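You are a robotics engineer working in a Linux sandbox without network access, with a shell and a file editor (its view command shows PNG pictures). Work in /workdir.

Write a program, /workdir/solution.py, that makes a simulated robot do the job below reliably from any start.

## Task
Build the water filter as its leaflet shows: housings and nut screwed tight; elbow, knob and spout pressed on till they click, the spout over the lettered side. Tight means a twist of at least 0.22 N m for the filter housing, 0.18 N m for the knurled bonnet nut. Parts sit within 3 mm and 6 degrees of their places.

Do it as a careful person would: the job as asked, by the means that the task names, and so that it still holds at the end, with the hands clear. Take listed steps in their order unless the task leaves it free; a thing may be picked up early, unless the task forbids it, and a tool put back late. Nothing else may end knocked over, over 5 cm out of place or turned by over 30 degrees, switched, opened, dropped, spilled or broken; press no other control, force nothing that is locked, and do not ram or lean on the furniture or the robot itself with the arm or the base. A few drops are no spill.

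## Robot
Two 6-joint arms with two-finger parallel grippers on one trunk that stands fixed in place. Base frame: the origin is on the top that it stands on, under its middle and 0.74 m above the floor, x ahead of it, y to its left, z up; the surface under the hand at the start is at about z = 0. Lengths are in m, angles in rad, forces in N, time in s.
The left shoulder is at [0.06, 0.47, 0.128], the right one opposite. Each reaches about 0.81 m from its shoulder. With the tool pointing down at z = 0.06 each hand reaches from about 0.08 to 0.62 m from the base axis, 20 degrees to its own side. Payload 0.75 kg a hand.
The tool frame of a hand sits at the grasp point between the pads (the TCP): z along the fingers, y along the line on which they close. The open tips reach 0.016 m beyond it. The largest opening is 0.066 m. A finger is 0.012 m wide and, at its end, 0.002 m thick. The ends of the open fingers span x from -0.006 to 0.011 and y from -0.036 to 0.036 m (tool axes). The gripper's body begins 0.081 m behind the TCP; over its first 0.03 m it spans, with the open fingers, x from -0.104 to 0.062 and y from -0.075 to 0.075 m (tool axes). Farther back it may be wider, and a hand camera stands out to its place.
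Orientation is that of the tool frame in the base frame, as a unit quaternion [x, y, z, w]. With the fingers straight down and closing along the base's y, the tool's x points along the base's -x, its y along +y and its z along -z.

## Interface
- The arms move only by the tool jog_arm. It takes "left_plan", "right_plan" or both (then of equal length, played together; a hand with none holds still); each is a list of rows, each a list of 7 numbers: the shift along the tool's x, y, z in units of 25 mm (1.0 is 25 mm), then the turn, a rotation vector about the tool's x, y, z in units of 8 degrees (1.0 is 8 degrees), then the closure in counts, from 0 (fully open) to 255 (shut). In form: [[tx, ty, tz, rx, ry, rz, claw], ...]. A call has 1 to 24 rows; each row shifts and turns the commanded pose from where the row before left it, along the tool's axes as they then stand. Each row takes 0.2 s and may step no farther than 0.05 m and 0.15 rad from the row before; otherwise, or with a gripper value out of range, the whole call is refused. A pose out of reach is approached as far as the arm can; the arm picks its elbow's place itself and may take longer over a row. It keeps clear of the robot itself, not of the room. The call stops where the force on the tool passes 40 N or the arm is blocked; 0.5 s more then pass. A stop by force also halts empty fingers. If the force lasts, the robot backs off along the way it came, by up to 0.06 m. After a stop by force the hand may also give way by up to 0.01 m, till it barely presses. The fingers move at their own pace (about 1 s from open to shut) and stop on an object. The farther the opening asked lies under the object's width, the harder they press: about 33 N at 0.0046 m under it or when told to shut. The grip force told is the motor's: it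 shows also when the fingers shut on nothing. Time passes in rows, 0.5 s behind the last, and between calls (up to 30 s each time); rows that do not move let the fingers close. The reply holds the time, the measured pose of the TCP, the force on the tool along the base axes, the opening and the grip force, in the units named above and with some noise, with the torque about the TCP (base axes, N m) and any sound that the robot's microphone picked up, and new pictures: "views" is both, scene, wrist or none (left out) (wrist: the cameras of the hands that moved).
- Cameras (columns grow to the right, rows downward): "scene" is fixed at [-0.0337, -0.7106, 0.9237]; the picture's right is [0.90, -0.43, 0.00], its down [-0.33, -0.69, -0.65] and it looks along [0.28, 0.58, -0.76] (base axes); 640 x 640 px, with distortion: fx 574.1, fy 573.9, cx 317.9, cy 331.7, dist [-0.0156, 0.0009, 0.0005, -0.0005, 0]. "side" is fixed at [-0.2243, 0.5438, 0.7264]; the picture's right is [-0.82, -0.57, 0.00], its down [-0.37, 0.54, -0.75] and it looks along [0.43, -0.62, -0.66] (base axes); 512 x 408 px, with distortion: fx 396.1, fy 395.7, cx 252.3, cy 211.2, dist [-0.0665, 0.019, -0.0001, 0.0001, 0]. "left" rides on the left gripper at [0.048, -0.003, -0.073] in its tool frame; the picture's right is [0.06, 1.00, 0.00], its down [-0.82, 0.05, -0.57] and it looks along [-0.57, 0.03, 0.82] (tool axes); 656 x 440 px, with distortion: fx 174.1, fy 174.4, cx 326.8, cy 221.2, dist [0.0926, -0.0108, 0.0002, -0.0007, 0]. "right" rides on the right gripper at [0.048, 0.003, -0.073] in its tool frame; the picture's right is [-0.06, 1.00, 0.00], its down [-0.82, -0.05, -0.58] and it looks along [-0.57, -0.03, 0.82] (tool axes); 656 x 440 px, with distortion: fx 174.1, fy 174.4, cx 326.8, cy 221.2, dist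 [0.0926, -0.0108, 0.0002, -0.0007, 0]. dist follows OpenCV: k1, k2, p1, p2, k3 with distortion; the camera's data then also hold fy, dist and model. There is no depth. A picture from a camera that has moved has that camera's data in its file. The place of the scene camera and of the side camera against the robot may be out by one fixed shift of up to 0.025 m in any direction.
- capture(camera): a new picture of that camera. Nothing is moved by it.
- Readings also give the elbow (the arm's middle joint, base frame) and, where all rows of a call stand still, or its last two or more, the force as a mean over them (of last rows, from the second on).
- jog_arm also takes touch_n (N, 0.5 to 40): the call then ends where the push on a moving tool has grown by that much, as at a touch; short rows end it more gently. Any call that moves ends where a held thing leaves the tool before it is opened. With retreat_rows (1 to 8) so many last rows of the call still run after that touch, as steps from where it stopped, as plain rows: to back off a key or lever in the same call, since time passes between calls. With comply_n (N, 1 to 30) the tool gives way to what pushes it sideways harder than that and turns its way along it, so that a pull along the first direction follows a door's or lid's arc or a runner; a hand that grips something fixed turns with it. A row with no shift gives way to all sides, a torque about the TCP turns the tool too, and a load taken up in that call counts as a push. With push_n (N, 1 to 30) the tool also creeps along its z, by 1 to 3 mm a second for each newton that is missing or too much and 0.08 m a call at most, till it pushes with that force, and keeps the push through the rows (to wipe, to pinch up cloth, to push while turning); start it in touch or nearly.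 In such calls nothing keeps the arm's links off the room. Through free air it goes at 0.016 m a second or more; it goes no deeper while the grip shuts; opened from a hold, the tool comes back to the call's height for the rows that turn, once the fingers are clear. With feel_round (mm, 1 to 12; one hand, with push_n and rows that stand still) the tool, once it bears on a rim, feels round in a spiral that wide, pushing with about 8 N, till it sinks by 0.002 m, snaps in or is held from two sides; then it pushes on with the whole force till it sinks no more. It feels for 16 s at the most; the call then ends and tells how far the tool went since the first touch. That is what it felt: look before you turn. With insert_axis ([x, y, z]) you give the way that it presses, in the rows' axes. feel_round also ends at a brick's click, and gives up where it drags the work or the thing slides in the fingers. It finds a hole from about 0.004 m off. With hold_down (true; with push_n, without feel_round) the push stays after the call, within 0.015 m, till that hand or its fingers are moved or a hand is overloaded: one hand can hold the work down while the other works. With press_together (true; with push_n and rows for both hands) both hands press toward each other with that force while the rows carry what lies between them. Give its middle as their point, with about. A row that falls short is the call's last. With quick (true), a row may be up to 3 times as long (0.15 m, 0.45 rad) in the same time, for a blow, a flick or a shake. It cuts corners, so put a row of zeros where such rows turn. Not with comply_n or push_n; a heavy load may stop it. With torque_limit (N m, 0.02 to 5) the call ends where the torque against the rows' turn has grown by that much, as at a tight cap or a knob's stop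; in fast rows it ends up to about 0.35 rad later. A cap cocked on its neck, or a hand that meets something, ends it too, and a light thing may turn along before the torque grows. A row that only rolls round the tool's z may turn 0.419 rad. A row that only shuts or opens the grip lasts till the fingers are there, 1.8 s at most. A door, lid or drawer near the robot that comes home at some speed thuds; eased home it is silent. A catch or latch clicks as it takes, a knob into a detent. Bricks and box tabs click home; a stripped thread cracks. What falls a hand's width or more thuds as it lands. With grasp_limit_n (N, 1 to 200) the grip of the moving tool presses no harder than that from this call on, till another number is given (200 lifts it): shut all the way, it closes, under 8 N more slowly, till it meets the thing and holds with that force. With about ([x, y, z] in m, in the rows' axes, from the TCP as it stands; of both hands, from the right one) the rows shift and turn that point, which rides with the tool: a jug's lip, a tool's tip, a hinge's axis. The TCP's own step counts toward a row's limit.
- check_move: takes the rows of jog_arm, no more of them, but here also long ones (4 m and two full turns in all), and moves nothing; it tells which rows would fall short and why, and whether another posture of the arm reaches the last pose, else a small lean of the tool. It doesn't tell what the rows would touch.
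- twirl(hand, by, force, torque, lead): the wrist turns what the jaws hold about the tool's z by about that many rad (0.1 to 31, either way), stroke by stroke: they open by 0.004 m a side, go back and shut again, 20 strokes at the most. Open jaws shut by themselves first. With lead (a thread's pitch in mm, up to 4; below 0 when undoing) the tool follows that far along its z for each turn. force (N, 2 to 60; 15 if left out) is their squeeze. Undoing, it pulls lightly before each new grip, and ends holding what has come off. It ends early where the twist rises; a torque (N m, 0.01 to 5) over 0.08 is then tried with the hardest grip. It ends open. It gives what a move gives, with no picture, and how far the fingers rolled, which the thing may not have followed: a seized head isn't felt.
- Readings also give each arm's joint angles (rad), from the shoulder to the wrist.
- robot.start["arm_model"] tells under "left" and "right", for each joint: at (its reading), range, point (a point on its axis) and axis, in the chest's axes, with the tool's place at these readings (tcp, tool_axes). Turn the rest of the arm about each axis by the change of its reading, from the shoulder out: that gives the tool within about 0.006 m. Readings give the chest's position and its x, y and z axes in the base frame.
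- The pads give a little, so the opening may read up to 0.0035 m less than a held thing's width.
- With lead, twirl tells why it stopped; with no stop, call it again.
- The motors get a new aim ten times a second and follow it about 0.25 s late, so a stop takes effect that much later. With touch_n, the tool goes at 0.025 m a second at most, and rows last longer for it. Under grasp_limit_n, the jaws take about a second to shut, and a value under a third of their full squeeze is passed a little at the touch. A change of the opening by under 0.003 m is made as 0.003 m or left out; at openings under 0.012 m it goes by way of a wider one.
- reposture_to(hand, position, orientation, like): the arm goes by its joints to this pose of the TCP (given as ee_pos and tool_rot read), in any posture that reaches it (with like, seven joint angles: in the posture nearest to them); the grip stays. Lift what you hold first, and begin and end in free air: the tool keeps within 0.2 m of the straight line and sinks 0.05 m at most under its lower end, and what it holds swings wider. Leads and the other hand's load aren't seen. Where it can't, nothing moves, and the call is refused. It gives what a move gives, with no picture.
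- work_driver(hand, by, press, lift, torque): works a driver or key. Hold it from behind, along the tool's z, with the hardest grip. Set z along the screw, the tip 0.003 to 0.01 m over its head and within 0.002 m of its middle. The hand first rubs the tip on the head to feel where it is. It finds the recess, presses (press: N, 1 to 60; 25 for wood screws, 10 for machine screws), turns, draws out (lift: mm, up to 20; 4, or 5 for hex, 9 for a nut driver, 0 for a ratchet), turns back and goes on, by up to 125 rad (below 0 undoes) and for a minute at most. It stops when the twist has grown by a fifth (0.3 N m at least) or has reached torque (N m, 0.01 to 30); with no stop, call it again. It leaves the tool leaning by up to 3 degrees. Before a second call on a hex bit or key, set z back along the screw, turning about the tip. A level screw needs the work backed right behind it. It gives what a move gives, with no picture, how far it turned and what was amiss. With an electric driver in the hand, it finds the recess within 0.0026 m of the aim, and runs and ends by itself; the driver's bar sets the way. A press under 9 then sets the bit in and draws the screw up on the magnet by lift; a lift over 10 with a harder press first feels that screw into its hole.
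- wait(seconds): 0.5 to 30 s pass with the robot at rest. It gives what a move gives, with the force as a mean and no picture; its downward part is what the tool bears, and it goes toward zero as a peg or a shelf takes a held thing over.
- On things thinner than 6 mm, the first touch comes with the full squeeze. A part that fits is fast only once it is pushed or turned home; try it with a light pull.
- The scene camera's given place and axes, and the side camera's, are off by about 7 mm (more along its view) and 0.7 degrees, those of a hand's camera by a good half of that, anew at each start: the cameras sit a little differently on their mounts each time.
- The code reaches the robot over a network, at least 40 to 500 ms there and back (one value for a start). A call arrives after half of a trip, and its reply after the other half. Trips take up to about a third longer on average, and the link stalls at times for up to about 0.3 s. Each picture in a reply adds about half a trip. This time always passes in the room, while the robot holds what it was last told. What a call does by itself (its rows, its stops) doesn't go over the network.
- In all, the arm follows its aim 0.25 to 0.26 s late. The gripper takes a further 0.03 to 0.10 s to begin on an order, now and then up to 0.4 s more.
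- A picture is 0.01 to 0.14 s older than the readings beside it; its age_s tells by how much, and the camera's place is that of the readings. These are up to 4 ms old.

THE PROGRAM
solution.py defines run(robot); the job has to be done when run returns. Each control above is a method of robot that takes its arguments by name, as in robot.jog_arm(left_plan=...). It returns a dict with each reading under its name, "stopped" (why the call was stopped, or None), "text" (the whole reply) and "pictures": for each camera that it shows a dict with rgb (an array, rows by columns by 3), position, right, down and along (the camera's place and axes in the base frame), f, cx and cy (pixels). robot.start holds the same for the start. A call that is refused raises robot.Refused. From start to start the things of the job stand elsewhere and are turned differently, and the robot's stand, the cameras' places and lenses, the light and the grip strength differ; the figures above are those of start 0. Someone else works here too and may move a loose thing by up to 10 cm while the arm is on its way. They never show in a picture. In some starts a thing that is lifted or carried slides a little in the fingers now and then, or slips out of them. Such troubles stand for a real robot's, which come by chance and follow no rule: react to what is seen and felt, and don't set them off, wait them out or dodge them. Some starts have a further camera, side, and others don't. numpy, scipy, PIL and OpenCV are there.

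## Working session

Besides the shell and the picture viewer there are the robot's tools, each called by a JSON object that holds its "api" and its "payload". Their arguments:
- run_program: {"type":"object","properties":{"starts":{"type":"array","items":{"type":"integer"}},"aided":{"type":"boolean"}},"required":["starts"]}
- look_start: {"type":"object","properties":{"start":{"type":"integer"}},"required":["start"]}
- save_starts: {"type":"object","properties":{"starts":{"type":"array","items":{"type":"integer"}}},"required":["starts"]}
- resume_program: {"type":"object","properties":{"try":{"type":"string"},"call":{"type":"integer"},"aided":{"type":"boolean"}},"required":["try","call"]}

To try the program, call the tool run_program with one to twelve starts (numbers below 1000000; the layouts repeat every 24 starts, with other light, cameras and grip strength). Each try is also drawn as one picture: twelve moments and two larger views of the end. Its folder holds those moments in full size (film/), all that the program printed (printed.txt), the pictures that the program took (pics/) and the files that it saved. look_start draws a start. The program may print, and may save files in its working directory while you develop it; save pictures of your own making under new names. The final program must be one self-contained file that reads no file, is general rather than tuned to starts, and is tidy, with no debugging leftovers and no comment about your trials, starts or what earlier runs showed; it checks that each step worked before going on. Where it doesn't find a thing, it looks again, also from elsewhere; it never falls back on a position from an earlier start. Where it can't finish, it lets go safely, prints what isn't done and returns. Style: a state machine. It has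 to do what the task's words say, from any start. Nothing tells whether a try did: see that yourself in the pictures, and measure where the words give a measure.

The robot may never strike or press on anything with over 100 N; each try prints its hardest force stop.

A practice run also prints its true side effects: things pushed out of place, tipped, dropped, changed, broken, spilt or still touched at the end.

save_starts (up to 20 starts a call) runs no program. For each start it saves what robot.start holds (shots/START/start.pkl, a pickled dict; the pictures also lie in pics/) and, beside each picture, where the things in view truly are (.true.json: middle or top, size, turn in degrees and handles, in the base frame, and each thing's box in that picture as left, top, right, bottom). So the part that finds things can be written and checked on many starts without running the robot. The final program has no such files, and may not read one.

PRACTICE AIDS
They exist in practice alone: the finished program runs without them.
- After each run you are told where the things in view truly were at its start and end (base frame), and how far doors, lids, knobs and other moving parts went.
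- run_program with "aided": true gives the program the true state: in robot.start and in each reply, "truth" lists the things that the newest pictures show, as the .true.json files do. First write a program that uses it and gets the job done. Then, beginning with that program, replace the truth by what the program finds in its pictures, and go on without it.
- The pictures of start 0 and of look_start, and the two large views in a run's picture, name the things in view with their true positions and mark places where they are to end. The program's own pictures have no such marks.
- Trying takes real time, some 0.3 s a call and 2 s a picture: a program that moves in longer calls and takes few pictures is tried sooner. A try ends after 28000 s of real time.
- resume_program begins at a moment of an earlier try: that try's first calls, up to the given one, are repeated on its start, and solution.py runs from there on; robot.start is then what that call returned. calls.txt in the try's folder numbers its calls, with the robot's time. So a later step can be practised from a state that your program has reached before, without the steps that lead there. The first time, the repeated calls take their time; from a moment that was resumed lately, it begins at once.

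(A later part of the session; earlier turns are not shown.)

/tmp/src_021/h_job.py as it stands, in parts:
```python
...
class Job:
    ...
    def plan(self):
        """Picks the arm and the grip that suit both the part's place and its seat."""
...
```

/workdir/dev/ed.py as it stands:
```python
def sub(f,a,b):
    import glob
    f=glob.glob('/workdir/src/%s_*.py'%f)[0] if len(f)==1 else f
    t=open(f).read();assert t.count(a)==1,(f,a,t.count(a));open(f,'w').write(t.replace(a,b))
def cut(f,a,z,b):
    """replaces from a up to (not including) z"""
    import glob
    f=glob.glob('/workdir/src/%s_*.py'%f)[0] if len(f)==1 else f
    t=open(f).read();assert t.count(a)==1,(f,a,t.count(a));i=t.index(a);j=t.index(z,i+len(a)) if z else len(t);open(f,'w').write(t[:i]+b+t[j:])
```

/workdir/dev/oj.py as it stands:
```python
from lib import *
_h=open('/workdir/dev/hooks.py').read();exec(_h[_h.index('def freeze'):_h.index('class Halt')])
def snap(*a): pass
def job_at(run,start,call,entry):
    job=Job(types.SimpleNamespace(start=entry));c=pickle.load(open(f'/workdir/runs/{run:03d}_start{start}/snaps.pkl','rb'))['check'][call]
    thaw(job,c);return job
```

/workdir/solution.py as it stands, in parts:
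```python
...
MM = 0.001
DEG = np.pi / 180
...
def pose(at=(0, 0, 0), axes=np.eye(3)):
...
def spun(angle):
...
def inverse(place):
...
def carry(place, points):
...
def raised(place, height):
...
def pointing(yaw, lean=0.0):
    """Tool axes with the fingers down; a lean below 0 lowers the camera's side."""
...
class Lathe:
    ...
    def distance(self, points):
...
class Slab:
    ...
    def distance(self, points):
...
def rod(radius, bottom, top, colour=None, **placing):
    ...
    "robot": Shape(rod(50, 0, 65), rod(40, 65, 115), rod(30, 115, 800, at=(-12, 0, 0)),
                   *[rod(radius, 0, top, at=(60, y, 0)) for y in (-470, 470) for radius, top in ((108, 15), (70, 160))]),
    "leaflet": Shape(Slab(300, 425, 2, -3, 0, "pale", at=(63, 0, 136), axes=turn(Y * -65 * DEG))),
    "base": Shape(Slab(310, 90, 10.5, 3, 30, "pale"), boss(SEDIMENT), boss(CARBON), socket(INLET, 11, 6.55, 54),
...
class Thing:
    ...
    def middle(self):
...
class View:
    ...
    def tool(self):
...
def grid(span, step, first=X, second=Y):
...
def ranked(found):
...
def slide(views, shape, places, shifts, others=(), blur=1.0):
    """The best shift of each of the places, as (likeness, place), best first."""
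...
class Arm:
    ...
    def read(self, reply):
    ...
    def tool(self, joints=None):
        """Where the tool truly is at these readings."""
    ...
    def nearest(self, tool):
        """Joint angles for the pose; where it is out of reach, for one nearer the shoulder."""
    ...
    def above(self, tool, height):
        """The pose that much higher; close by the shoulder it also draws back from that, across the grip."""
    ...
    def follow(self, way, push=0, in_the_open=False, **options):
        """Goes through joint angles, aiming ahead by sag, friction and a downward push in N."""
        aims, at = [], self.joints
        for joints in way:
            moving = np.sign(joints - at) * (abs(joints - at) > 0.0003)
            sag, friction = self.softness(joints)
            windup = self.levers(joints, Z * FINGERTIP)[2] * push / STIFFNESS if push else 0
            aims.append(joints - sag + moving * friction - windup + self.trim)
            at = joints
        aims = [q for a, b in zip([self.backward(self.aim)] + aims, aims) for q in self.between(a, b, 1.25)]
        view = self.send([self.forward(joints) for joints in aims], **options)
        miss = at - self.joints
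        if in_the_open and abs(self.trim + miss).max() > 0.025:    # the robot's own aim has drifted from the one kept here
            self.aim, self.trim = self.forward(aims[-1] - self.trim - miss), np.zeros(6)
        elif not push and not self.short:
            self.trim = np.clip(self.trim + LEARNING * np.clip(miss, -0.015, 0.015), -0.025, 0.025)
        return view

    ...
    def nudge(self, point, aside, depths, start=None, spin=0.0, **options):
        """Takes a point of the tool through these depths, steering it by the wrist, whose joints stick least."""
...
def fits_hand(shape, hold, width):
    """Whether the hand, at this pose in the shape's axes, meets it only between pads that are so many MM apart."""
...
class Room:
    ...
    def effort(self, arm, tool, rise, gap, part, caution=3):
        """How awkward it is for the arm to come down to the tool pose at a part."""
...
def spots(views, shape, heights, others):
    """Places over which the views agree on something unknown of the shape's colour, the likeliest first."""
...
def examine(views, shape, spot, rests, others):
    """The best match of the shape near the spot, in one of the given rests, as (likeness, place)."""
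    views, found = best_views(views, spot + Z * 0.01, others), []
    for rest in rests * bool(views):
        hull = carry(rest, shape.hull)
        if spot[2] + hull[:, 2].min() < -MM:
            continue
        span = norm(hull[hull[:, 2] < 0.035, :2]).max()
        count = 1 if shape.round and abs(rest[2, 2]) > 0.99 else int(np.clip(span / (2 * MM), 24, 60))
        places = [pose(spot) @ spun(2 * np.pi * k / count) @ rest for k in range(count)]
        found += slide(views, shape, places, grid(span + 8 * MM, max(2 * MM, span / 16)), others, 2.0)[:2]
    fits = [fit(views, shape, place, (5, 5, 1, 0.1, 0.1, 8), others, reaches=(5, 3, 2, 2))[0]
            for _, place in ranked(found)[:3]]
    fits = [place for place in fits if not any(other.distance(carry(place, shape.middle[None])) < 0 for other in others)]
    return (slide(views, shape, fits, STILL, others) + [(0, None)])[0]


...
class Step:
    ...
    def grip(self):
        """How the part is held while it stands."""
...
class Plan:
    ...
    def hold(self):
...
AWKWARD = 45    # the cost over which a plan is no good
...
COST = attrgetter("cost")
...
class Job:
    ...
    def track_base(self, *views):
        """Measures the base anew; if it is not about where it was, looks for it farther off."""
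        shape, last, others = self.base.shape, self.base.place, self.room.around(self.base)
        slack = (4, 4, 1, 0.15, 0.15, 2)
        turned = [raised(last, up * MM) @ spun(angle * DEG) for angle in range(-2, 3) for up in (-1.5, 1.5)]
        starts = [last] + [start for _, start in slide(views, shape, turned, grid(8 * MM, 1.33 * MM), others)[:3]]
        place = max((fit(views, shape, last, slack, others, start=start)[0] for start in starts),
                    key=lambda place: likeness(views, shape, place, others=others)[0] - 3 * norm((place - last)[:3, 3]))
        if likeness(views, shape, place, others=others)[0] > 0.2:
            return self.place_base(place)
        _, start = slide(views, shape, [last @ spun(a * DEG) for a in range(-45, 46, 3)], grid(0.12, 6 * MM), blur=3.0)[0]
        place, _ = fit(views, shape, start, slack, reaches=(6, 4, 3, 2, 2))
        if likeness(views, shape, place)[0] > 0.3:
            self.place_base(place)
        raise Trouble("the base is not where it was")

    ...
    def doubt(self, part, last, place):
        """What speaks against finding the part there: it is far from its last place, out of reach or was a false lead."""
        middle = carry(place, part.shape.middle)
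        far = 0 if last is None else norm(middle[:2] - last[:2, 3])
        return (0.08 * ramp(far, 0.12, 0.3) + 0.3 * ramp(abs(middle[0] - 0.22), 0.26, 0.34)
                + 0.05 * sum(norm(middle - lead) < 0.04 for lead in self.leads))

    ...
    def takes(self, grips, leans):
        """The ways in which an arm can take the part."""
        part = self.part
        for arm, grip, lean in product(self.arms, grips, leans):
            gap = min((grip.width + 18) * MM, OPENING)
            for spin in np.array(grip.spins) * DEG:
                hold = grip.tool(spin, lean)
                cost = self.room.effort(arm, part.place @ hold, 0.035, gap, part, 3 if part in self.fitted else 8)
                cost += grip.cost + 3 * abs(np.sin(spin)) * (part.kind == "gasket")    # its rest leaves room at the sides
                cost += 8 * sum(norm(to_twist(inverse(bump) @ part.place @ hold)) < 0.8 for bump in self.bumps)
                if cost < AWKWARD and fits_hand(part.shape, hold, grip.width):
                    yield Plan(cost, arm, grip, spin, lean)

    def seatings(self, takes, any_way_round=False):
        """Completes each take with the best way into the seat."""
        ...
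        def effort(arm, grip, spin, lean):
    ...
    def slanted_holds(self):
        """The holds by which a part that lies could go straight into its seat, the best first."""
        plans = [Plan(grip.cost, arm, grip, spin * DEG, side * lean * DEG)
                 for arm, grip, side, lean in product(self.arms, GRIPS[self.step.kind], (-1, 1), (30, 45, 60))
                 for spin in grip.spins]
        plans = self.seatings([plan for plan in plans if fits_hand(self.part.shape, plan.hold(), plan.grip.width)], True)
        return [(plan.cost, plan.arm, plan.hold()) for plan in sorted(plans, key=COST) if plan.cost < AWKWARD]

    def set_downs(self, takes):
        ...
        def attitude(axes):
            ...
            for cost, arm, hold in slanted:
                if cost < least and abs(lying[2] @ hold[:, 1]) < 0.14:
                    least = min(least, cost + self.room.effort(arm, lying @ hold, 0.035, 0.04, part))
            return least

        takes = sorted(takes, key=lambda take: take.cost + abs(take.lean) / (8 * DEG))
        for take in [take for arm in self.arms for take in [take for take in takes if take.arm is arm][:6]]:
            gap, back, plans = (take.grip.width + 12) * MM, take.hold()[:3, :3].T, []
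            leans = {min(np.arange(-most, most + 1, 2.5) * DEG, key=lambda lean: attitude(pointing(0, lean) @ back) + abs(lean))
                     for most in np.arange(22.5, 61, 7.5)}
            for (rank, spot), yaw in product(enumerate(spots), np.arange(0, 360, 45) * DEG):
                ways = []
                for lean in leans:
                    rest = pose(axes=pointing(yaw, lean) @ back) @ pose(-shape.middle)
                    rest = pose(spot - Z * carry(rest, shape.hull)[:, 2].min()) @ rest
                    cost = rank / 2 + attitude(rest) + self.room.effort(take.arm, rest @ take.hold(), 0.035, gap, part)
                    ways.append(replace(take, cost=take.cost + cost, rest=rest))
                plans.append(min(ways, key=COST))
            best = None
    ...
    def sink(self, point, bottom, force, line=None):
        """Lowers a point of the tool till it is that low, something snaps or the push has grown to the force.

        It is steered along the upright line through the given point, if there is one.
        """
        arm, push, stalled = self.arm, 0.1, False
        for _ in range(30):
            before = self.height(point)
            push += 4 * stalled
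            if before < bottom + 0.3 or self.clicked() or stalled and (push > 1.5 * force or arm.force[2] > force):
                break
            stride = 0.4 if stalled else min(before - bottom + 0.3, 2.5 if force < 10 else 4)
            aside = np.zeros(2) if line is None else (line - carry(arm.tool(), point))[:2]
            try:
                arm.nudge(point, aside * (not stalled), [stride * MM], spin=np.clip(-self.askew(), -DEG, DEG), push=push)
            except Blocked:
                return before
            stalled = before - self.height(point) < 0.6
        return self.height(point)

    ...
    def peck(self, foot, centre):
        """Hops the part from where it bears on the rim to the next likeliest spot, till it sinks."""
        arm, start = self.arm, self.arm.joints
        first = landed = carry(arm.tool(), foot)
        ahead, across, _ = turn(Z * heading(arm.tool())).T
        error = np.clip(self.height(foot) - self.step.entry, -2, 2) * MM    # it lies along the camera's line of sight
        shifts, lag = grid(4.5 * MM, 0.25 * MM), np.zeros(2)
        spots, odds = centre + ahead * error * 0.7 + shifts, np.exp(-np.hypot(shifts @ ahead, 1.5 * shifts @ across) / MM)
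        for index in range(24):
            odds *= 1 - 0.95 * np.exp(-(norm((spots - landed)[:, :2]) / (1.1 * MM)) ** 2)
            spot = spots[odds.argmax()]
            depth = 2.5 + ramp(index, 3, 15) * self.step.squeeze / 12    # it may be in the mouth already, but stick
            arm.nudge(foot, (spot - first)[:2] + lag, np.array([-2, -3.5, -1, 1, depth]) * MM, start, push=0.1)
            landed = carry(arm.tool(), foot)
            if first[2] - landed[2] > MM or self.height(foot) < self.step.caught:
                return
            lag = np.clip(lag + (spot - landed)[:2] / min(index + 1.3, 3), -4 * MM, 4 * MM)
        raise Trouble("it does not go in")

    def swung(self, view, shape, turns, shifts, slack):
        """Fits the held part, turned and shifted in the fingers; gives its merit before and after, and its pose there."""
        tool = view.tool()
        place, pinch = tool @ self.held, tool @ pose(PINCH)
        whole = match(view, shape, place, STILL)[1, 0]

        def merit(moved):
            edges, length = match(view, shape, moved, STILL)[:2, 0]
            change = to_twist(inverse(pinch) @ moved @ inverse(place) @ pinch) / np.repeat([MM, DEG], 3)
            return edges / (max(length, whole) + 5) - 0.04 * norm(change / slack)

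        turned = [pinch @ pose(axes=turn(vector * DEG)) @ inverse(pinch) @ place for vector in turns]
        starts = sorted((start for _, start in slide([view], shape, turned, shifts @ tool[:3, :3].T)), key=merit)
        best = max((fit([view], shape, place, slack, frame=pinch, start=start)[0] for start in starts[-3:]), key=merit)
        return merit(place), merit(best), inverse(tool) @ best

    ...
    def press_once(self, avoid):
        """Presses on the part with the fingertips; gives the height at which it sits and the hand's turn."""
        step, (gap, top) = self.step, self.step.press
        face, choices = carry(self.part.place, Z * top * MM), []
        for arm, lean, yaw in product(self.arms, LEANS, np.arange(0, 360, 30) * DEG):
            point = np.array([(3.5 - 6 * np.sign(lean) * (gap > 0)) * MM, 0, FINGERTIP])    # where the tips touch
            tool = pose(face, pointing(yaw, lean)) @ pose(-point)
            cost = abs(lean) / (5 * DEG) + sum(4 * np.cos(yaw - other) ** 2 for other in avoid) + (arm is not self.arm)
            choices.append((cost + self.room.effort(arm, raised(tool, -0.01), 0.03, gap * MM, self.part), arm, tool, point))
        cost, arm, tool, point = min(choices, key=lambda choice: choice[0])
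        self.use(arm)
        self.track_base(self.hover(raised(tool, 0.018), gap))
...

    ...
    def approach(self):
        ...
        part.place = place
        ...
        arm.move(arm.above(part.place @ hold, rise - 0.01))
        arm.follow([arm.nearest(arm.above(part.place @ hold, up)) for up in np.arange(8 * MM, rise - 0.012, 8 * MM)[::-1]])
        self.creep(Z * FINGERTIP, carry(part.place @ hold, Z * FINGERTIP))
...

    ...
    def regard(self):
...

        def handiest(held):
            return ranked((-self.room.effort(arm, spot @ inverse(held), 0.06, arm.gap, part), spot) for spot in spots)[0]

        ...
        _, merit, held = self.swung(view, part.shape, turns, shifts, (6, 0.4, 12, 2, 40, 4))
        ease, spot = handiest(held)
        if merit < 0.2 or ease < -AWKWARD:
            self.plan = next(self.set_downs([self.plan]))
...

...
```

```bash
cd /workdir && cp -r src bak/src_053pre && cd dev && cat > _e.py <<'EOF'
from ed import *
sub('b','''                   *[rod(radius, 0, top, at=(60, y, 0)) for y in (-470, 470) for radius, top in ((108, 15), (70, 160))]),''',
'''                   *[rod(radius, 0, top, at=(60, y, 0))
                     for y in (-470, 470) for radius, top in ((108, 15), (70, 160))]),''')
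sub('d','''    # the robot's own aim has drifted from the one kept here''','''    # the robot's aim has drifted from this one''')
sub('g','''    fits = [place for place in fits if not any(other.distance(carry(place, shape.middle[None])) < 0 for other in others)]''',
'''    fits = [place for place in fits if all(other.distance(carry(place, shape.middle[None])) >= 0 for other in others)]''')
sub('i','''        _, start = slide(views, shape, [last @ spun(a * DEG) for a in range(-45, 46, 3)], grid(0.12, 6 * MM), blur=3.0)[0]''',
'''        turned = [last @ spun(angle * DEG) for angle in range(-45, 46, 3)]
        _, start = slide(views, shape, turned, grid(0.12, 6 * MM), blur=3.0)[0]''')
sub('i','''"""What speaks against finding the part there: it is far from its last place, out of reach or was a false lead."""''',
'''"""What speaks against a place for the part: it is far from its last one, out of reach or a false lead."""''')
sub('i','''(part.kind == "gasket")    # its rest leaves room at the sides''','''(part.kind == "gasket")    # its rest is open at the sides''')
sub('i','''        plans = self.seatings([plan for plan in plans if fits_hand(self.part.shape, plan.hold(), plan.grip.width)], True)
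        return [(plan.cost, plan.arm, plan.hold()) for plan in sorted(plans, key=COST) if plan.cost < AWKWARD]''',
'''        plans = [plan for plan in plans if fits_hand(self.part.shape, plan.hold(), plan.grip.width)]
        plans = sorted(self.seatings(plans, True), key=COST)
        return [(plan.cost, plan.arm, plan.hold()) for plan in plans if plan.cost < AWKWARD]''')
sub('i','''            leans = {min(np.arange(-most, most + 1, 2.5) * DEG, key=lambda lean: attitude(pointing(0, lean) @ back) + abs(lean))
''','''            leans = {min(np.arange(-most, most + 1, 2.5) * DEG,
                         key=lambda lean: attitude(pointing(0, lean) @ back) + abs(lean))
''')
sub('i','''            aside = np.zeros(2) if line is None else (line - carry(arm.tool(), point))[:2]
            try:
                arm.nudge(point, aside * (not stalled), [stride * MM], spin''','''            aside = np.zeros(2) if line is None or stalled else (line - carry(arm.tool(), point))[:2]
            try:
                arm.nudge(point, aside, [stride * MM], spin''')
sub('i','''        spots, odds = centre + ahead * error * 0.7 + shifts, np.exp(-np.hypot(shifts @ ahead, 1.5 * shifts @ across) / MM)''',
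'''        spots = centre + ahead * error * 0.7 + shifts
        odds = np.exp(-np.hypot(shifts @ ahead, 1.5 * shifts @ across) / MM)''')
sub('i','''"""Fits the held part, turned and shifted in the fingers; gives its merit before and after, and its pose there."""''',
'''"""Fits the held part, turned and shifted in the fingers; gives its merit before and after, and its pose."""''')
sub('i','''            choices.append((cost + self.room.effort(arm, raised(tool, -0.01), 0.03, gap * MM, self.part), arm, tool, point))''',
'''            cost += self.room.effort(arm, raised(tool, -0.01), 0.03, gap * MM, self.part)
            choices.append((cost, arm, tool, point))''')
sub('i','''        arm.follow([arm.nearest(arm.above(part.place @ hold, up)) for up in np.arange(8 * MM, rise - 0.012, 8 * MM)[::-1]])''',
'''        stages = np.arange(8 * MM, rise - 0.012, 8 * MM)[::-1]
        arm.follow([arm.nearest(arm.above(part.place @ hold, up)) for up in stages])''')
sub('i','''            return ranked((-self.room.effort(arm, spot @ inverse(held), 0.06, arm.gap, part), spot) for spot in spots)[0]''',
'''            efforts = [self.room.effort(arm, spot @ inverse(held), 0.06, arm.gap, part) for spot in spots]
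            return min(efforts), spots[np.argmin(efforts)]''')
sub('i','''        ease, spot = handiest(held)
        if merit < 0.2 or ease < -AWKWARD:''','''        effort, spot = handiest(held)
        if merit < 0.2 or effort > AWKWARD:''')
EOF
python _e.py && cd .. && python build.py final && awk 'length>120 {print FNR": "$0}' solution.py
grep -n "def ranked" -A4 solution.py
cat > dev/unused.py <<'EOF'
import ast,re,sys,collections
t=open('/workdir/solution.py').read();tree=ast.parse(t)
defs=collections.Counter();uses=collections.Counter()
for n in ast.walk(tree):
    if isinstance(n,(ast.FunctionDef,ast.ClassDef)): defs[n.name]+=1
    elif isinstance(n,ast.Name):
        (defs if isinstance(n.ctx,ast.Store) else uses)[n.id]+=1
    elif isinstance(n,ast.Attribute):
        (defs if isinstance(n.ctx,ast.Store) else uses)[n.attr]+=1
    elif isinstance(n,(ast.Import,ast.ImportFrom)):
        for a in n.names: defs[a.asname or a.name]+=1
    elif isinstance(n,ast.keyword) and n.arg: pass
print('unused',[d for d in defs if not uses[d]])
import builtins
for f in ast.walk(tree):
    if isinstance(f,ast.FunctionDef):
        st={n.id for n in ast.walk(f) if isinstance(n,ast.Name) and isinstance(n.ctx,ast.Store)}|{a.arg for a in f.args.args}
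        ld={n.id for n in ast.walk(f) if isinstance(n,ast.Name) and isinstance(n.ctx,ast.Load)}
        u=st-ld-{'_','self'}
        if u: print(f.name,f.lineno,u)
top=set(dir(builtins))|set(defs)|{a.arg for n in ast.walk(tree) if isinstance(n,ast.arguments) for a in n.args+n.kwonlyargs+[x for x in (n.vararg,n.kwarg) if x]}
print('undefined',{n.id for n in ast.walk(tree) if isinstance(n,ast.Name) and n.id not in top})
EOF
python dev/unused.py
```

```text
2298 lines
634:def ranked(found):
635-    return sorted(found, key=lambda item: -item[0])
636-
637-
638-def slide(views, shape, places, shifts, others=(), blur=1.0):
unused ['__init__', '_']
outline 197 {'eye'}
outline 216 {'eye'}
hides 219 {'eye'}
undefined {'trouble'}
```

```bash
cd /workdir && python build.py dev && cd dev && export OMP_NUM_THREADS=1 OPENBLAS_NUM_THREADS=1 && nproc && cat sr.py | head -40 && time python sr.py 52 126 127 128 129 130 131 132 133 134 135 2>&1 | tail -60
```

```text
2423 lines
1
from oj import *
import lib
for s in map(int,sys.argv[2:]):
    r=int(sys.argv[1]);L=rawlog(f'/workdir/runs/{r:03d}_start{s}');C=pickle.load(open(f'/workdir/runs/{r:03d}_start{s}/snaps.pkl','rb'))['check'];c=sorted(C)[1]
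    job=job_at(r,s,c,L[0]);V=[]
    for e in L[1:c+1]:
        for n,p in e['pictures'].items(): p['rgb']=cv2.imdecode(p['png'],1);V.append(mkview(e,job.arms[n=='right']))
    del L;old=[t.place for t in job.room.things];N=[];lib.note=lambda *a:N.append('%s %.2f'%(a[1][:7],a[2]))
    for t in job.room.things:
        if t.kind not in('robot','base'): t.place=None
    lib.SURVEY(job.room,V)
    print(s,[n for n in N if n[:3] in('sto','bon','col')],[(t.kind,t.place is not None and o is not None and np.round((t.place-o)[:3,3]/MM)) for t,o in zip(job.room.things,old) if t.place is None or o is None or norm((t.place-o)[:3,3])>.0015],flush=True)
126 ['stopper 0.53', 'stopper 0.49', 'bonnet  0.66', 'collar 0.49'] []
127 ['stopper 0.54', 'stopper 0.48', 'bonnet  0.51', 'collar 0.45'] []
128 ['stopper 0.52', 'stopper 0.52', 'bonnet  0.60', 'collar 0.60'] []
129 ['stopper 0.54', 'stopper 0.51', 'bonnet  0.58', 'collar 0.64'] []
130 ['stopper 0.54', 'stopper 0.54', 'bonnet  0.57', 'collar 0.44'] []
131 ['stopper 0.53', 'stopper 0.52', 'bonnet  0.56', 'collar 0.52'] []
132 ['stopper 0.50', 'stopper 0.49', 'bonnet  0.73', 'collar 0.52'] []
133 ['stopper 0.51', 'stopper 0.50', 'bonnet  0.61', 'collar 0.46'] []
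134 ['stopper 0.50', 'stopper 0.48', 'bonnet  0.66', 'collar 0.66'] []
135 ['stopper 0.51', 'stopper 0.20', 'bonnet  0.65', 'collar 0.59'] [('elbow', False), ('stopper', False), ('spout', False)]
real	5m49.913s
user	6m1.936s
sys	0m5.359s
```

```bash
cd /workdir && head -40 runs/052_start135/notes.txt | cut -c1-160; cat runs/052_start135/printed.txt | head; sed -n 95,221p src/g_search.py
```

```text
[0] == look_around  t 0.0 real 0 cpu 1 MB 106
[1] travel 14 margin 35 ends [58. 58.]
[4] travel 6 margin 27 ends [58. 58.]
[7] travel 6 margin 26 ends [58. 58.]
[10] travel 5 margin 19 ends [58. 58.]
[13] travel 5 margin 26 ends [58. 58.]
[16] travel 14 margin 24 ends [58. 58.]
[19] travel 7 margin 16 ends [58. 58.]
[22] travel 14 margin 17 ends [58. 58.]
[25] travel 10 margin 26 ends [58. 58.]
[28] travel 10 margin 14 ends [58. 58.]
[30] travel 19 margin 32 ends [58. 58.]
[33] travel 16 margin 27 ends [58. 58.]
[36] travel 6 margin 25 ends [58. 58.]
[39] travel 5 margin 19 ends [58. 58.]
[42] travel 5 margin 26 ends [58. 58.]
[45] travel 14 margin 24 ends [58. 58.]
[48] travel 7 margin 16 ends [58. 58.]
[51] travel 14 margin 17 ends [58. 58.]
[54] travel 9 margin 26 ends [58. 58.]
[57] travel 11 margin 14 ends [58. 58.]
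[58] rough [ 0.212 -0.048  0.    -0.    -0.    -1.571] 2
[58] chi [ 1.6  2.1  1.5  1.   1.   0.7 28.8  2.2  4.4  0.7]
[58] chi [ 1.6  0.9  1.6  1.4  1.   0.4  2.4  7.6  0.7  0.6 53.6  0.9  1.5  1.2 30.2  1.4  2.4  1.8]
[58] chi [ 1.6  0.9  1.6  1.3  1.   0.3  2.4  0.7  0.6  1.   1.5  1.1  1.4  2.4  1.7 52.3  7.6 30.6]
[58] errors [-18.3   1.6  -5.2  31.5  -2.   32.7   3.7  -3.5  -2.9   2.1   6.4   7.4  -0.4  -0.9  -0.7  -1.   -0.2  -0.2] [ -7.6   2.2   1.5   0.3  23.4 -69.9  
[58] found gasket 0.77 [  7. 211.  11.]
[58] found gasket 0.83 [ 33. 123.  11.]
[58] found rack 0.46 [ 255. -447.   -0.]
[58] found housing 0.71 [407. 186.  -0.]
[58] found housing 0.66 [335. 279.   0.]
[58] found carbon cartridge 0.61 [313. 199.  -0.]
[58] found sediment cartridge 0.56 [229. 181.  -0.]
[58] found knob 0.61 [ 325. -314.    0.]
[58] found check valve 0.54 [96. 32. -0.]
[58] found valve core 0.41 [  46. -248.   -1.]
[58] found stopper 0.51 [ 251. -433.   13.]
[58] found stopper 0.2 [ 234. -468.   13.]
[58] found elbow 0.21 [ 231. -456.   11.]
[58] found spout 0.32 [ 248. -431.    8.]
stopper, grasp: the fingers did not close on it
stopper, insert: it has given way in the fingers
bonnet nut, screw: stopped in row 6 (right hand): the held thing left the tool; the comman
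collar, approach: it is not where it was
spout, bring: stopped in row 5 (right hand): the held thing left the tool; the commanded p
The filter is built.
        return True
    gaps = [other.distance(points).min() + 6 * MM * (other.shape.radius < 0.1) for other in others]    # parts give way
    depth = -min([points[:, 2].min()] + gaps)
    return depth > 4 * MM and (shape.peg > 0 or tilt(place) > 45 * DEG)


def polish(views, shape, place, others):
    """Spins, tips and shifts the shape by ever smaller steps, to where it matches best."""

    def best(places, step):
        shifts = np.vstack([grid(2 * step, step) + Z * step * level for level in range(-3, 4)])
        found = slide(views, shape, places, shifts, others, 2.0)
        return next((place for _, place in found if not clashes(shape, place, others)), found[0][1])

    for span in (30, 15, 7.5):
        step = (0.6 + span * shape.radius * 1.5) * MM
        place = best([place @ spun(angle * DEG) for angle in np.linspace(-0.2, 0.2, 25) * span ** 2], step)
        place = best([about(carry(place, Z * height), turn(vector * DEG)) @ place for vector in grid(span, span / 3)
                      for height in (shape.peg, shape.middle[2]) if norm(vector) < 1.1 * span], step)
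    return fit(views, shape, place, (4, 4, 4, 6, 6, 6), others, pose(carry(place, shape.middle)))[0]


def examine(views, shape, spot, rests, others):
    """The best match of the shape near the spot, in one of the given rests, as (likeness, place)."""
    views, found = best_views(views, spot + Z * 0.01, others), []
    for rest in rests * bool(views):
        hull = carry(rest, shape.hull)
        if spot[2] + hull[:, 2].min() < -MM:
            continue
        span = norm(hull[hull[:, 2] < 0.035, :2]).max()
        count = 1 if shape.round and abs(rest[2, 2]) > 0.99 else int(np.clip(span / (2 * MM), 24, 60))
        places = [pose(spot) @ spun(2 * np.pi * k / count) @ rest for k in range(count)]
        found += slide(views, shape, places, grid(span + 8 * MM, max(2 * MM, span / 16)), others, 2.0)[:2]
    fits = [fit(views, shape, place, (5, 5, 1, 0.1, 0.1, 8), others, reaches=(5, 3, 2, 2))[0]
            for _, place in ranked(found)[:3]]
    fits = [place for place in fits if all(other.distance(carry(place, shape.middle[None])) >= 0 for other in others)]
    return (slide(views, shape, fits, STILL, others) + [(0, None)])[0]


def stands(shape):
    """The places in which a thing stands: a peg in a hole of the rack, a gasket on its rest or off it."""
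    return [pose(Z * height) for height in ((0.012, 0) if shape is SHAPES["gasket"] else (-shape.peg,))]


def leads(views, shape, rests, others):
    """Where the shape may be, in one of the given rests, as (likeness, place), best first."""
    levels, found = min((carry(rest, shape.hull)[:, 2] for rest in rests), key=np.ptp), [(0, None)]
    heights = np.linspace(max(levels.min(), 0), min(levels.max(), 0.1), 5)[1::2]
    for count, spot in enumerate(spots(views, shape, heights, others)):
        found = ranked(found + [examine(views, shape, spot, rests, others)])
        if found[0][0] > 0.6 - 0.04 * count:
            break
    return found


def guesses(views, shape, others, doubt):
    """The few likeliest places of a thing that may stand or lie; doubt tells what speaks against a place."""
    views = wary(views, shape, others)
    found, places = leads(views, shape, stands(shape), others) + leads(views, shape, shape.falls(), others), []
    for _, place in ranked((score - doubt(place), place) for score, place in found if score > 0.12):
        if all(norm(carry(place - other, shape.middle)) > max(0.015, shape.radius / 3) for other in places):
            note("  lead", round(_, 2), np.round(carry(place, shape.middle) / MM), round(tilt(place) / DEG))  #D
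            places.append(place)
    return places[:3]


def survey(room, views):
    """Places all things that stand as they should."""
    unknown = {kind: [thing for thing in room.things if thing.kind == kind] for kind in ("leaflet", *CONVINCING)}
    score, place = find_leaflet(views, room.around())
    unknown["leaflet"][0].place = place if score > 0.2 else None
    for kind, enough in CONVINCING.items():
        for thing in unknown[kind]:
            score, place = leads(views, thing.shape, stands(thing.shape)[:1], room.around())[0]
            thing.place = place if score > enough else None
            note("found", kind, round(score, 2), place is not None and np.round(place[:3, 3] / MM))  #D
    first, second = unknown["gasket"]
    if first.place is not None and second.place is not None:    # their rests lie in line
        along = spun(np.arctan2(*(first.place - second.place)[1::-1, 3]))
        first.place, second.place = (pose(thing.place[:3, 3]) @ along for thing in (first, second))
    pair = unknown["carbon cartridge"] + unknown["sediment cartridge"]
    places, others = [thing.place for thing in pair], room.around(*pair)
    pair[0].place, pair[1].place = max(places, places[::-1], key=lambda order: sum(
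        likeness(best_views(views, place[:3, 3], others), thing.shape, place, others=others)[0]
        for thing, place in zip(pair, order) if place is not None))


def shaded(views, shape, middle, others):
    """The place of a small, plain shape, whose edges lie too close together to tell which way up it is."""
    foot = ground(middle[None], others)[0]
    clear = [view for view in views if unhidden(grid(shape.radius / 2, shape.radius / 2), pose(middle),
                                                view.camera()[:3, 3], others).all()]
    places = [pose(foot) @ spun(angle * DEG) @ rest for rest in stands(shape) + shape.falls()
              for angle in range(0, 360, 360 if abs(rest[2, 2]) > 0.99 else 10)]
    place = min(places, key=lambda place: sum(misfit(view, shape, place, middle) for view in clear or views))
    return fit(views, shape, place, (5, 5, 1, 0.1, 0.1, 0.1), others)[0]


def fullest(views, shape, found, others):
    """Of the matches that are about as good as the best, the one that explains most of the pictures."""

    def explained(item):
        return item[0] ** 2 * sum(match(view, shape, item[1], STILL, others)[1, 0] for view in views)

    enough = 0.75 * max([score for score, _ in found], default=0)
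    return max((item for item in found if item[0] > enough), key=explained, default=(0, None))


def identify(views, thing, others):
    """How the thing truly stands, leans or lies near its supposed place, as (likeness, place)."""
    shape, (foot, middle) = thing.shape, ground(np.array([thing.place[:3, 3], thing.middle()]), others)
    views = wary(views, shape, [other for other in others if shape.round or other.kind == "leaflet"], Slab)
    found = ranked([examine(views, shape, foot, stands(shape), others)]
                   + [examine(views, shape, middle, [rest], others) for rest in shape.falls()])
    score, place = found[0]
    if shape.colours in ({"green"}, {"blue"}) and score > 0.28:
        return score, shaded(views, shape, carry(place, shape.middle), others)
    if score > (0.45 if shape.round else 0.55):
        return fullest(views, shape, found, others)
    propped = examine(views, shape, middle * [1, 1, 0] + Z * 0.012, shape.falls(), [])
    note("  rests", [(round(float(s), 2), p is not None and round(tilt(p) / DEG)) for s, p in [propped] + found[:3]])  #D
    for place in [thing.place] + [place for score, place in found[:2] + [propped] if score > 0.12]:
        place = polish(views, shape, place, others)
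        found.append((0.87 * likeness(views, shape, place, others=others)[0], place))
        note("  polished", round(found[-1][0], 2), round(tilt(place) / DEG))  #D
    found = [(score, place) for score, place in found if score > 0 and not clashes(shape, place, others)]
    return fullest(views, shape, found, others)
```

```bash
cd /workdir && ls runs/052_start135/ | head -20; grep -nE "found|STUDY|TROUBLE|== search|lead" runs/052_start135/notes.txt | cut -c1-170 | head -80; sed -n 1,94p src/g_search.py
```

```text
calls.txt
film
film.png
log.pkl
notes.txt
pics
pngs.pkl
printed.txt
snaps.pkl
solution.py
27:[58] found gasket 0.77 [  7. 211.  11.]
28:[58] found gasket 0.83 [ 33. 123.  11.]
29:[58] found rack 0.46 [ 255. -447.   -0.]
30:[58] found housing 0.71 [407. 186.  -0.]
31:[58] found housing 0.66 [335. 279.   0.]
32:[58] found carbon cartridge 0.61 [313. 199.  -0.]
33:[58] found sediment cartridge 0.56 [229. 181.  -0.]
34:[58] found knob 0.61 [ 325. -314.    0.]
35:[58] found check valve 0.54 [96. 32. -0.]
36:[58] found valve core 0.41 [  46. -248.   -1.]
37:[58] found stopper 0.51 [ 251. -433.   13.]
38:[58] found stopper 0.2 [ 234. -468.   13.]
39:[58] found elbow 0.21 [ 231. -456.   11.]
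40:[58] found spout 0.32 [ 248. -431.    8.]
41:[58] found bonnet nut 0.65 [ 331. -253.   -1.]
42:[58] found collar 0.59 [ 129. -278.   -0.]
44:[58] == search check valve t 70.2 real 543 cpu 101 MB 295
66:[116]   lead 0.33 [ 222. -529.   33.] 96
67:[116]   lead 0.32 [ 235. -553.   11.] 96
68:[116]   lead 0.28 [ 288. -525.   71.] 0
69:[116]   lead 0.17 [ 436. -234.   10.] 96
70:[116]   lead 0.17 [ 232. -442.   72.] 0
71:[116]   lead 0.14 [ 407. -266.   11.] 96
72:[116]   lead 0.0 [580. 218.  11.] 96
94:[146] STUDY spout 0.37 (array([ 227., -536.,   20.]), 91)
96:[146] == search check valve t 307.0 real 1144 cpu 230 MB 314
118:[204]   lead 0.35 [ 242. -466.   30.] 90
119:[204]   lead 0.22 [ 287. -509.   28.] 0
120:[204]   lead 0.21 [ 425. -238.   18.] 0
121:[204]   lead 0.16 [ 397. -235.    9.] 90
142:[238] STUDY elbow 0.35 (array([ 242., -466.,   31.]), 90)
144:[238] == search check valve t 559.4 real 1524 cpu 352 MB 314
166:[296]   lead 0.27 [ 286. -508.   33.] 124
167:[296]   lead 0.13 [ 486. -211.   12.] 124
168:[296]   lead 0.13 [ 435. -205.   11.] 180
169:[296]   lead 0.11 [ 511. -246.   12.] 90
170:[296]   lead 0.01 [ 517. -210.   11.] 124
174:[306] STUDY stopper 0.41 (array([ 287., -509.,   33.]), 48)
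228:[357] STUDY elbow 0.35 (array([ 242., -466.,   31.]), 90)
252:[378] == search elbow t 828.4 real 1908 cpu 443 MB 315
256:[387]   lead 0.27 [ 379. -121.    9.] 90
257:[387]   lead 0.17 [ 478. -209.    8.] 90
258:[387]   lead 0.16 [ 448. -212.    9.] 90
283:[433] STUDY elbow 0.33 (array([ 379., -120.,    9.]), 90)
293:[443] STUDY elbow 0.33 (array([ 379., -120.,    9.]), 90)
666:[737] TROUBLE the fingers did not close on it
684:[755] == search stopper t 1526.9 real 2998 cpu 658 MB 319
693:[766]   lead 0.43 [ 282. -508.   33.] 48
694:[766]   lead 0.2 [ 395. -561.   11.] 124
695:[766]   lead 0.13 [ 384. -586.   11.] 124
696:[766]   lead 0.12 [ 374. -556.   13.] 90
697:[766]   lead 0.12 [ 376. -609.   13.] 90
705:[776] STUDY stopper 0.47 (array([ 282., -508.,   33.]), 48)
764:[803] TROUBLE it has given way in the fingers
1577:[1225] TROUBLE stopped in row 6 (right hand): the held thing left the tool; the commanded pose is now the measured one
1584:[1231] == search bonnet nut t 2267.0 real 4624 cpu 717 MB 324
1592:[1243]   lead 0.18 [172. -52.  46.] 90
1593:[1243]   lead 0.16 [ 486. -212.    6.] 0
1594:[1243]   lead 0.14 [ 219. -135.   47.] 90
1642:[1291] STUDY bonnet nut -inf False
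1824:[1396] TROUBLE it is not where it was
1831:[1402] == search collar t 2601.3 real 5208 cpu 801 MB 325
1838:[1411]   lead 0.55 [ 122. -220.    8.] 0
1839:[1411]   lead -0.02 [ -79. -415.   17.] 100
1847:[1421] STUDY collar 0.59 (array([ 122., -221.,    8.]), 0)
1937:[1477] STUDY spout 0.39 (array([ 224., -537.,   19.]), 92)
1970:[1502] TROUBLE stopped in row 5 (right hand): the held thing left the tool; the commanded pose is now the measured one
1978:[1509] == search spout t 2763.1 real 5426 cpu 836 MB 327
1986:[1519]   lead 0.24 [ 259. -592.   33.] 96
1987:[1519]   lead 0.2 [ 258. -584.   11.] 96
1988:[1519]   lead 0.18 [ 425. -467.   11.] 96
1989:[1519]   lead 0.1 [ 409. -445.   11.] 96
2037:[1560] STUDY spout 0.39 (array([ 257., -586.,   15.]), 78)
2052:[1570] STUDY spout 0.39 (array([ 258., -586.,   14.]), 78)
# ------------------------------------------------------------------ search

TABLE = np.mgrid[-100:520:4, -620:500:4, 0:1].T[0] * MM
CONVINCING = {    # the likeness that proves a thing from the lookouts, in the order in which they are sought
    "gasket": 0.3, "rack": 0.3, "housing": 0.3, "carbon cartridge": 0.3, "sediment cartridge": 0.3, "knob": 0.4,
    "check valve": 0.2, "valve core": 0.25, "stopper": 0.3, "elbow": 0.26, "spout": 0.38, "bonnet nut": 0.4,
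    "collar": 0.25}


def ground(points, others):
    """The points, set down on the table or on the plate of the base or rack."""
    points = points * [1, 1, 0]
    for thing in others:
        if thing.kind in ("base", "rack"):
            plate = thing.shape.solids[0]
            over = (abs(carry(inverse(thing.place), points))[..., :2] < plate.half[:2]).all(-1)
            points[over, 2] = plate.place[2, 3] + plate.half[2]
    return points


def nearness(view, points):
    return np.minimum(0.3 / norm(points - view.camera()[:3, 3]), 1.2) ** 4


def visibility(view, point, others):
    """How well the view shows the surroundings of a point."""
    camera, points = view.camera(), point + np.vstack([grid(0.01, 0.01), grid(0.03, 0.03) + Z * 0.03])
    free = sample(view.free, view.pixels(carry(inverse(camera), points[None])))[0]
    return free.any() and np.mean(free * unhidden(points, pose(), camera[:3, 3], others)) ** 2 * nearness(view, point)


def best_views(views, point, others):
    ranks = {view: visibility(view, point, others) for view in views}
    return [view for view in sorted(views, key=ranks.get, reverse=True)[:4] if ranks[view] > 0.03]


def unexplained(view, others, kinds=(Lathe, Slab)):
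    """The pixels that show none of the known things' solids, or only the flat top of one."""
    mask = view.free.copy()
    for thing in others:
        for solid in thing.shape.solids:
            points = carry(inverse(view.camera()) @ thing.place @ solid.place, solid.hull)
            points = points[points[:, 2] > 0.01]
            if len(points) and isinstance(solid, kinds):
                cv2.polylines(mask, [view.polygon(points)], True, 0, 7)
                if thing.kind == "leaflet" or not isinstance(solid, Slab):
                    cv2.fillConvexPoly(mask, view.polygon(points), 0)
    return mask


def wary(views, shape, others, *kinds):
    """The views with the others' edges muted, if the shape has no colour of its own and so is easily seen in them."""
    return [view.heeding(unexplained(view, others, *kinds)) for view in views] if shape.shiny else views


def spots(views, shape, heights, others):
    """Places over which the views agree on something unknown of the shape's colour, the likeliest first."""
    floor = ground(TABLE, others)
    total, weight = np.log(0.02) * 0.2, 0.2
    for view in views:
        mask = unexplained(view, others)
        cue = cv2.GaussianBlur(ramp(cv2.magnitude(*cv2.split(view.edge_map(1.0))[:2]), 0.3, 0.9) * mask, (0, 0), 3)
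        if not shape.shiny:
            cue = (cue + 0.25) * np.max([view.colour_map(colour) for colour in shape.colours], axis=0)
        for height in heights:
            pixels = view.pixels(carry(inverse(view.camera()), floor + Z * height).astype(np.float32))
            clear = sample(mask, pixels) * nearness(view, floor) / len(heights)
            total += clear * np.log(sample(cv2.GaussianBlur(cue, (0, 0), 2), pixels) + 0.02)
            weight += clear
    size = np.ptp(shape.hull, axis=0)[:2].min()
    odds = cv2.GaussianBlur(np.exp(total / weight), (0, 0), size / 0.016)
    while odds.max() > 0.035:
        spot = floor.reshape(-1, 3)[odds.argmax()]
        odds[norm((floor - spot)[..., :2]) < size / 2 + 0.012] = 0
        yield spot


def find_leaflet(views, others):
    """The leaflet stands at the far side of the table and faces the robot."""
    shape, found = SHAPES["leaflet"], []
    for y in (-0.4, -0.2, 0, 0.2, 0.4):
        near = best_views(views, np.array([0.4, y, 0.02]), others)
        guesses = [pose([0.4, y, 0]) @ spun(angle * DEG) for angle in range(-15, 16, 3)]
        if near:
            _, place = slide(near, shape, guesses, grid(0.11, 8 * MM), others, 2.0)[0]
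            place, _ = fit(near, shape, place, (10, 10, 0.1, 0.1, 0.1, 3), others, reaches=(8, 6, 4, 3, 2))
            found.append((likeness(views, shape, place, others=others)[0], place))
    return ranked(found)[0]


def clashes(shape, place, others):
    """Whether the shape would pass through the table, the leaflet or another thing, other than as it does in a seat."""
    points = carry(place, shape.hull[shape.hull[:, 2] > shape.peg][::3])
    if any(other.kind == "leaflet" and other.hides(points, place[:3, 3] + Z).mean() > 0.1 for other in others):
```

```bash
cd /workdir && cp -r src bak/src_053 && python build.py dev && df -h /workdir | tail -1
```

```text
2423 lines
/dev/vda        252G  8.6G   73G  11% /
```

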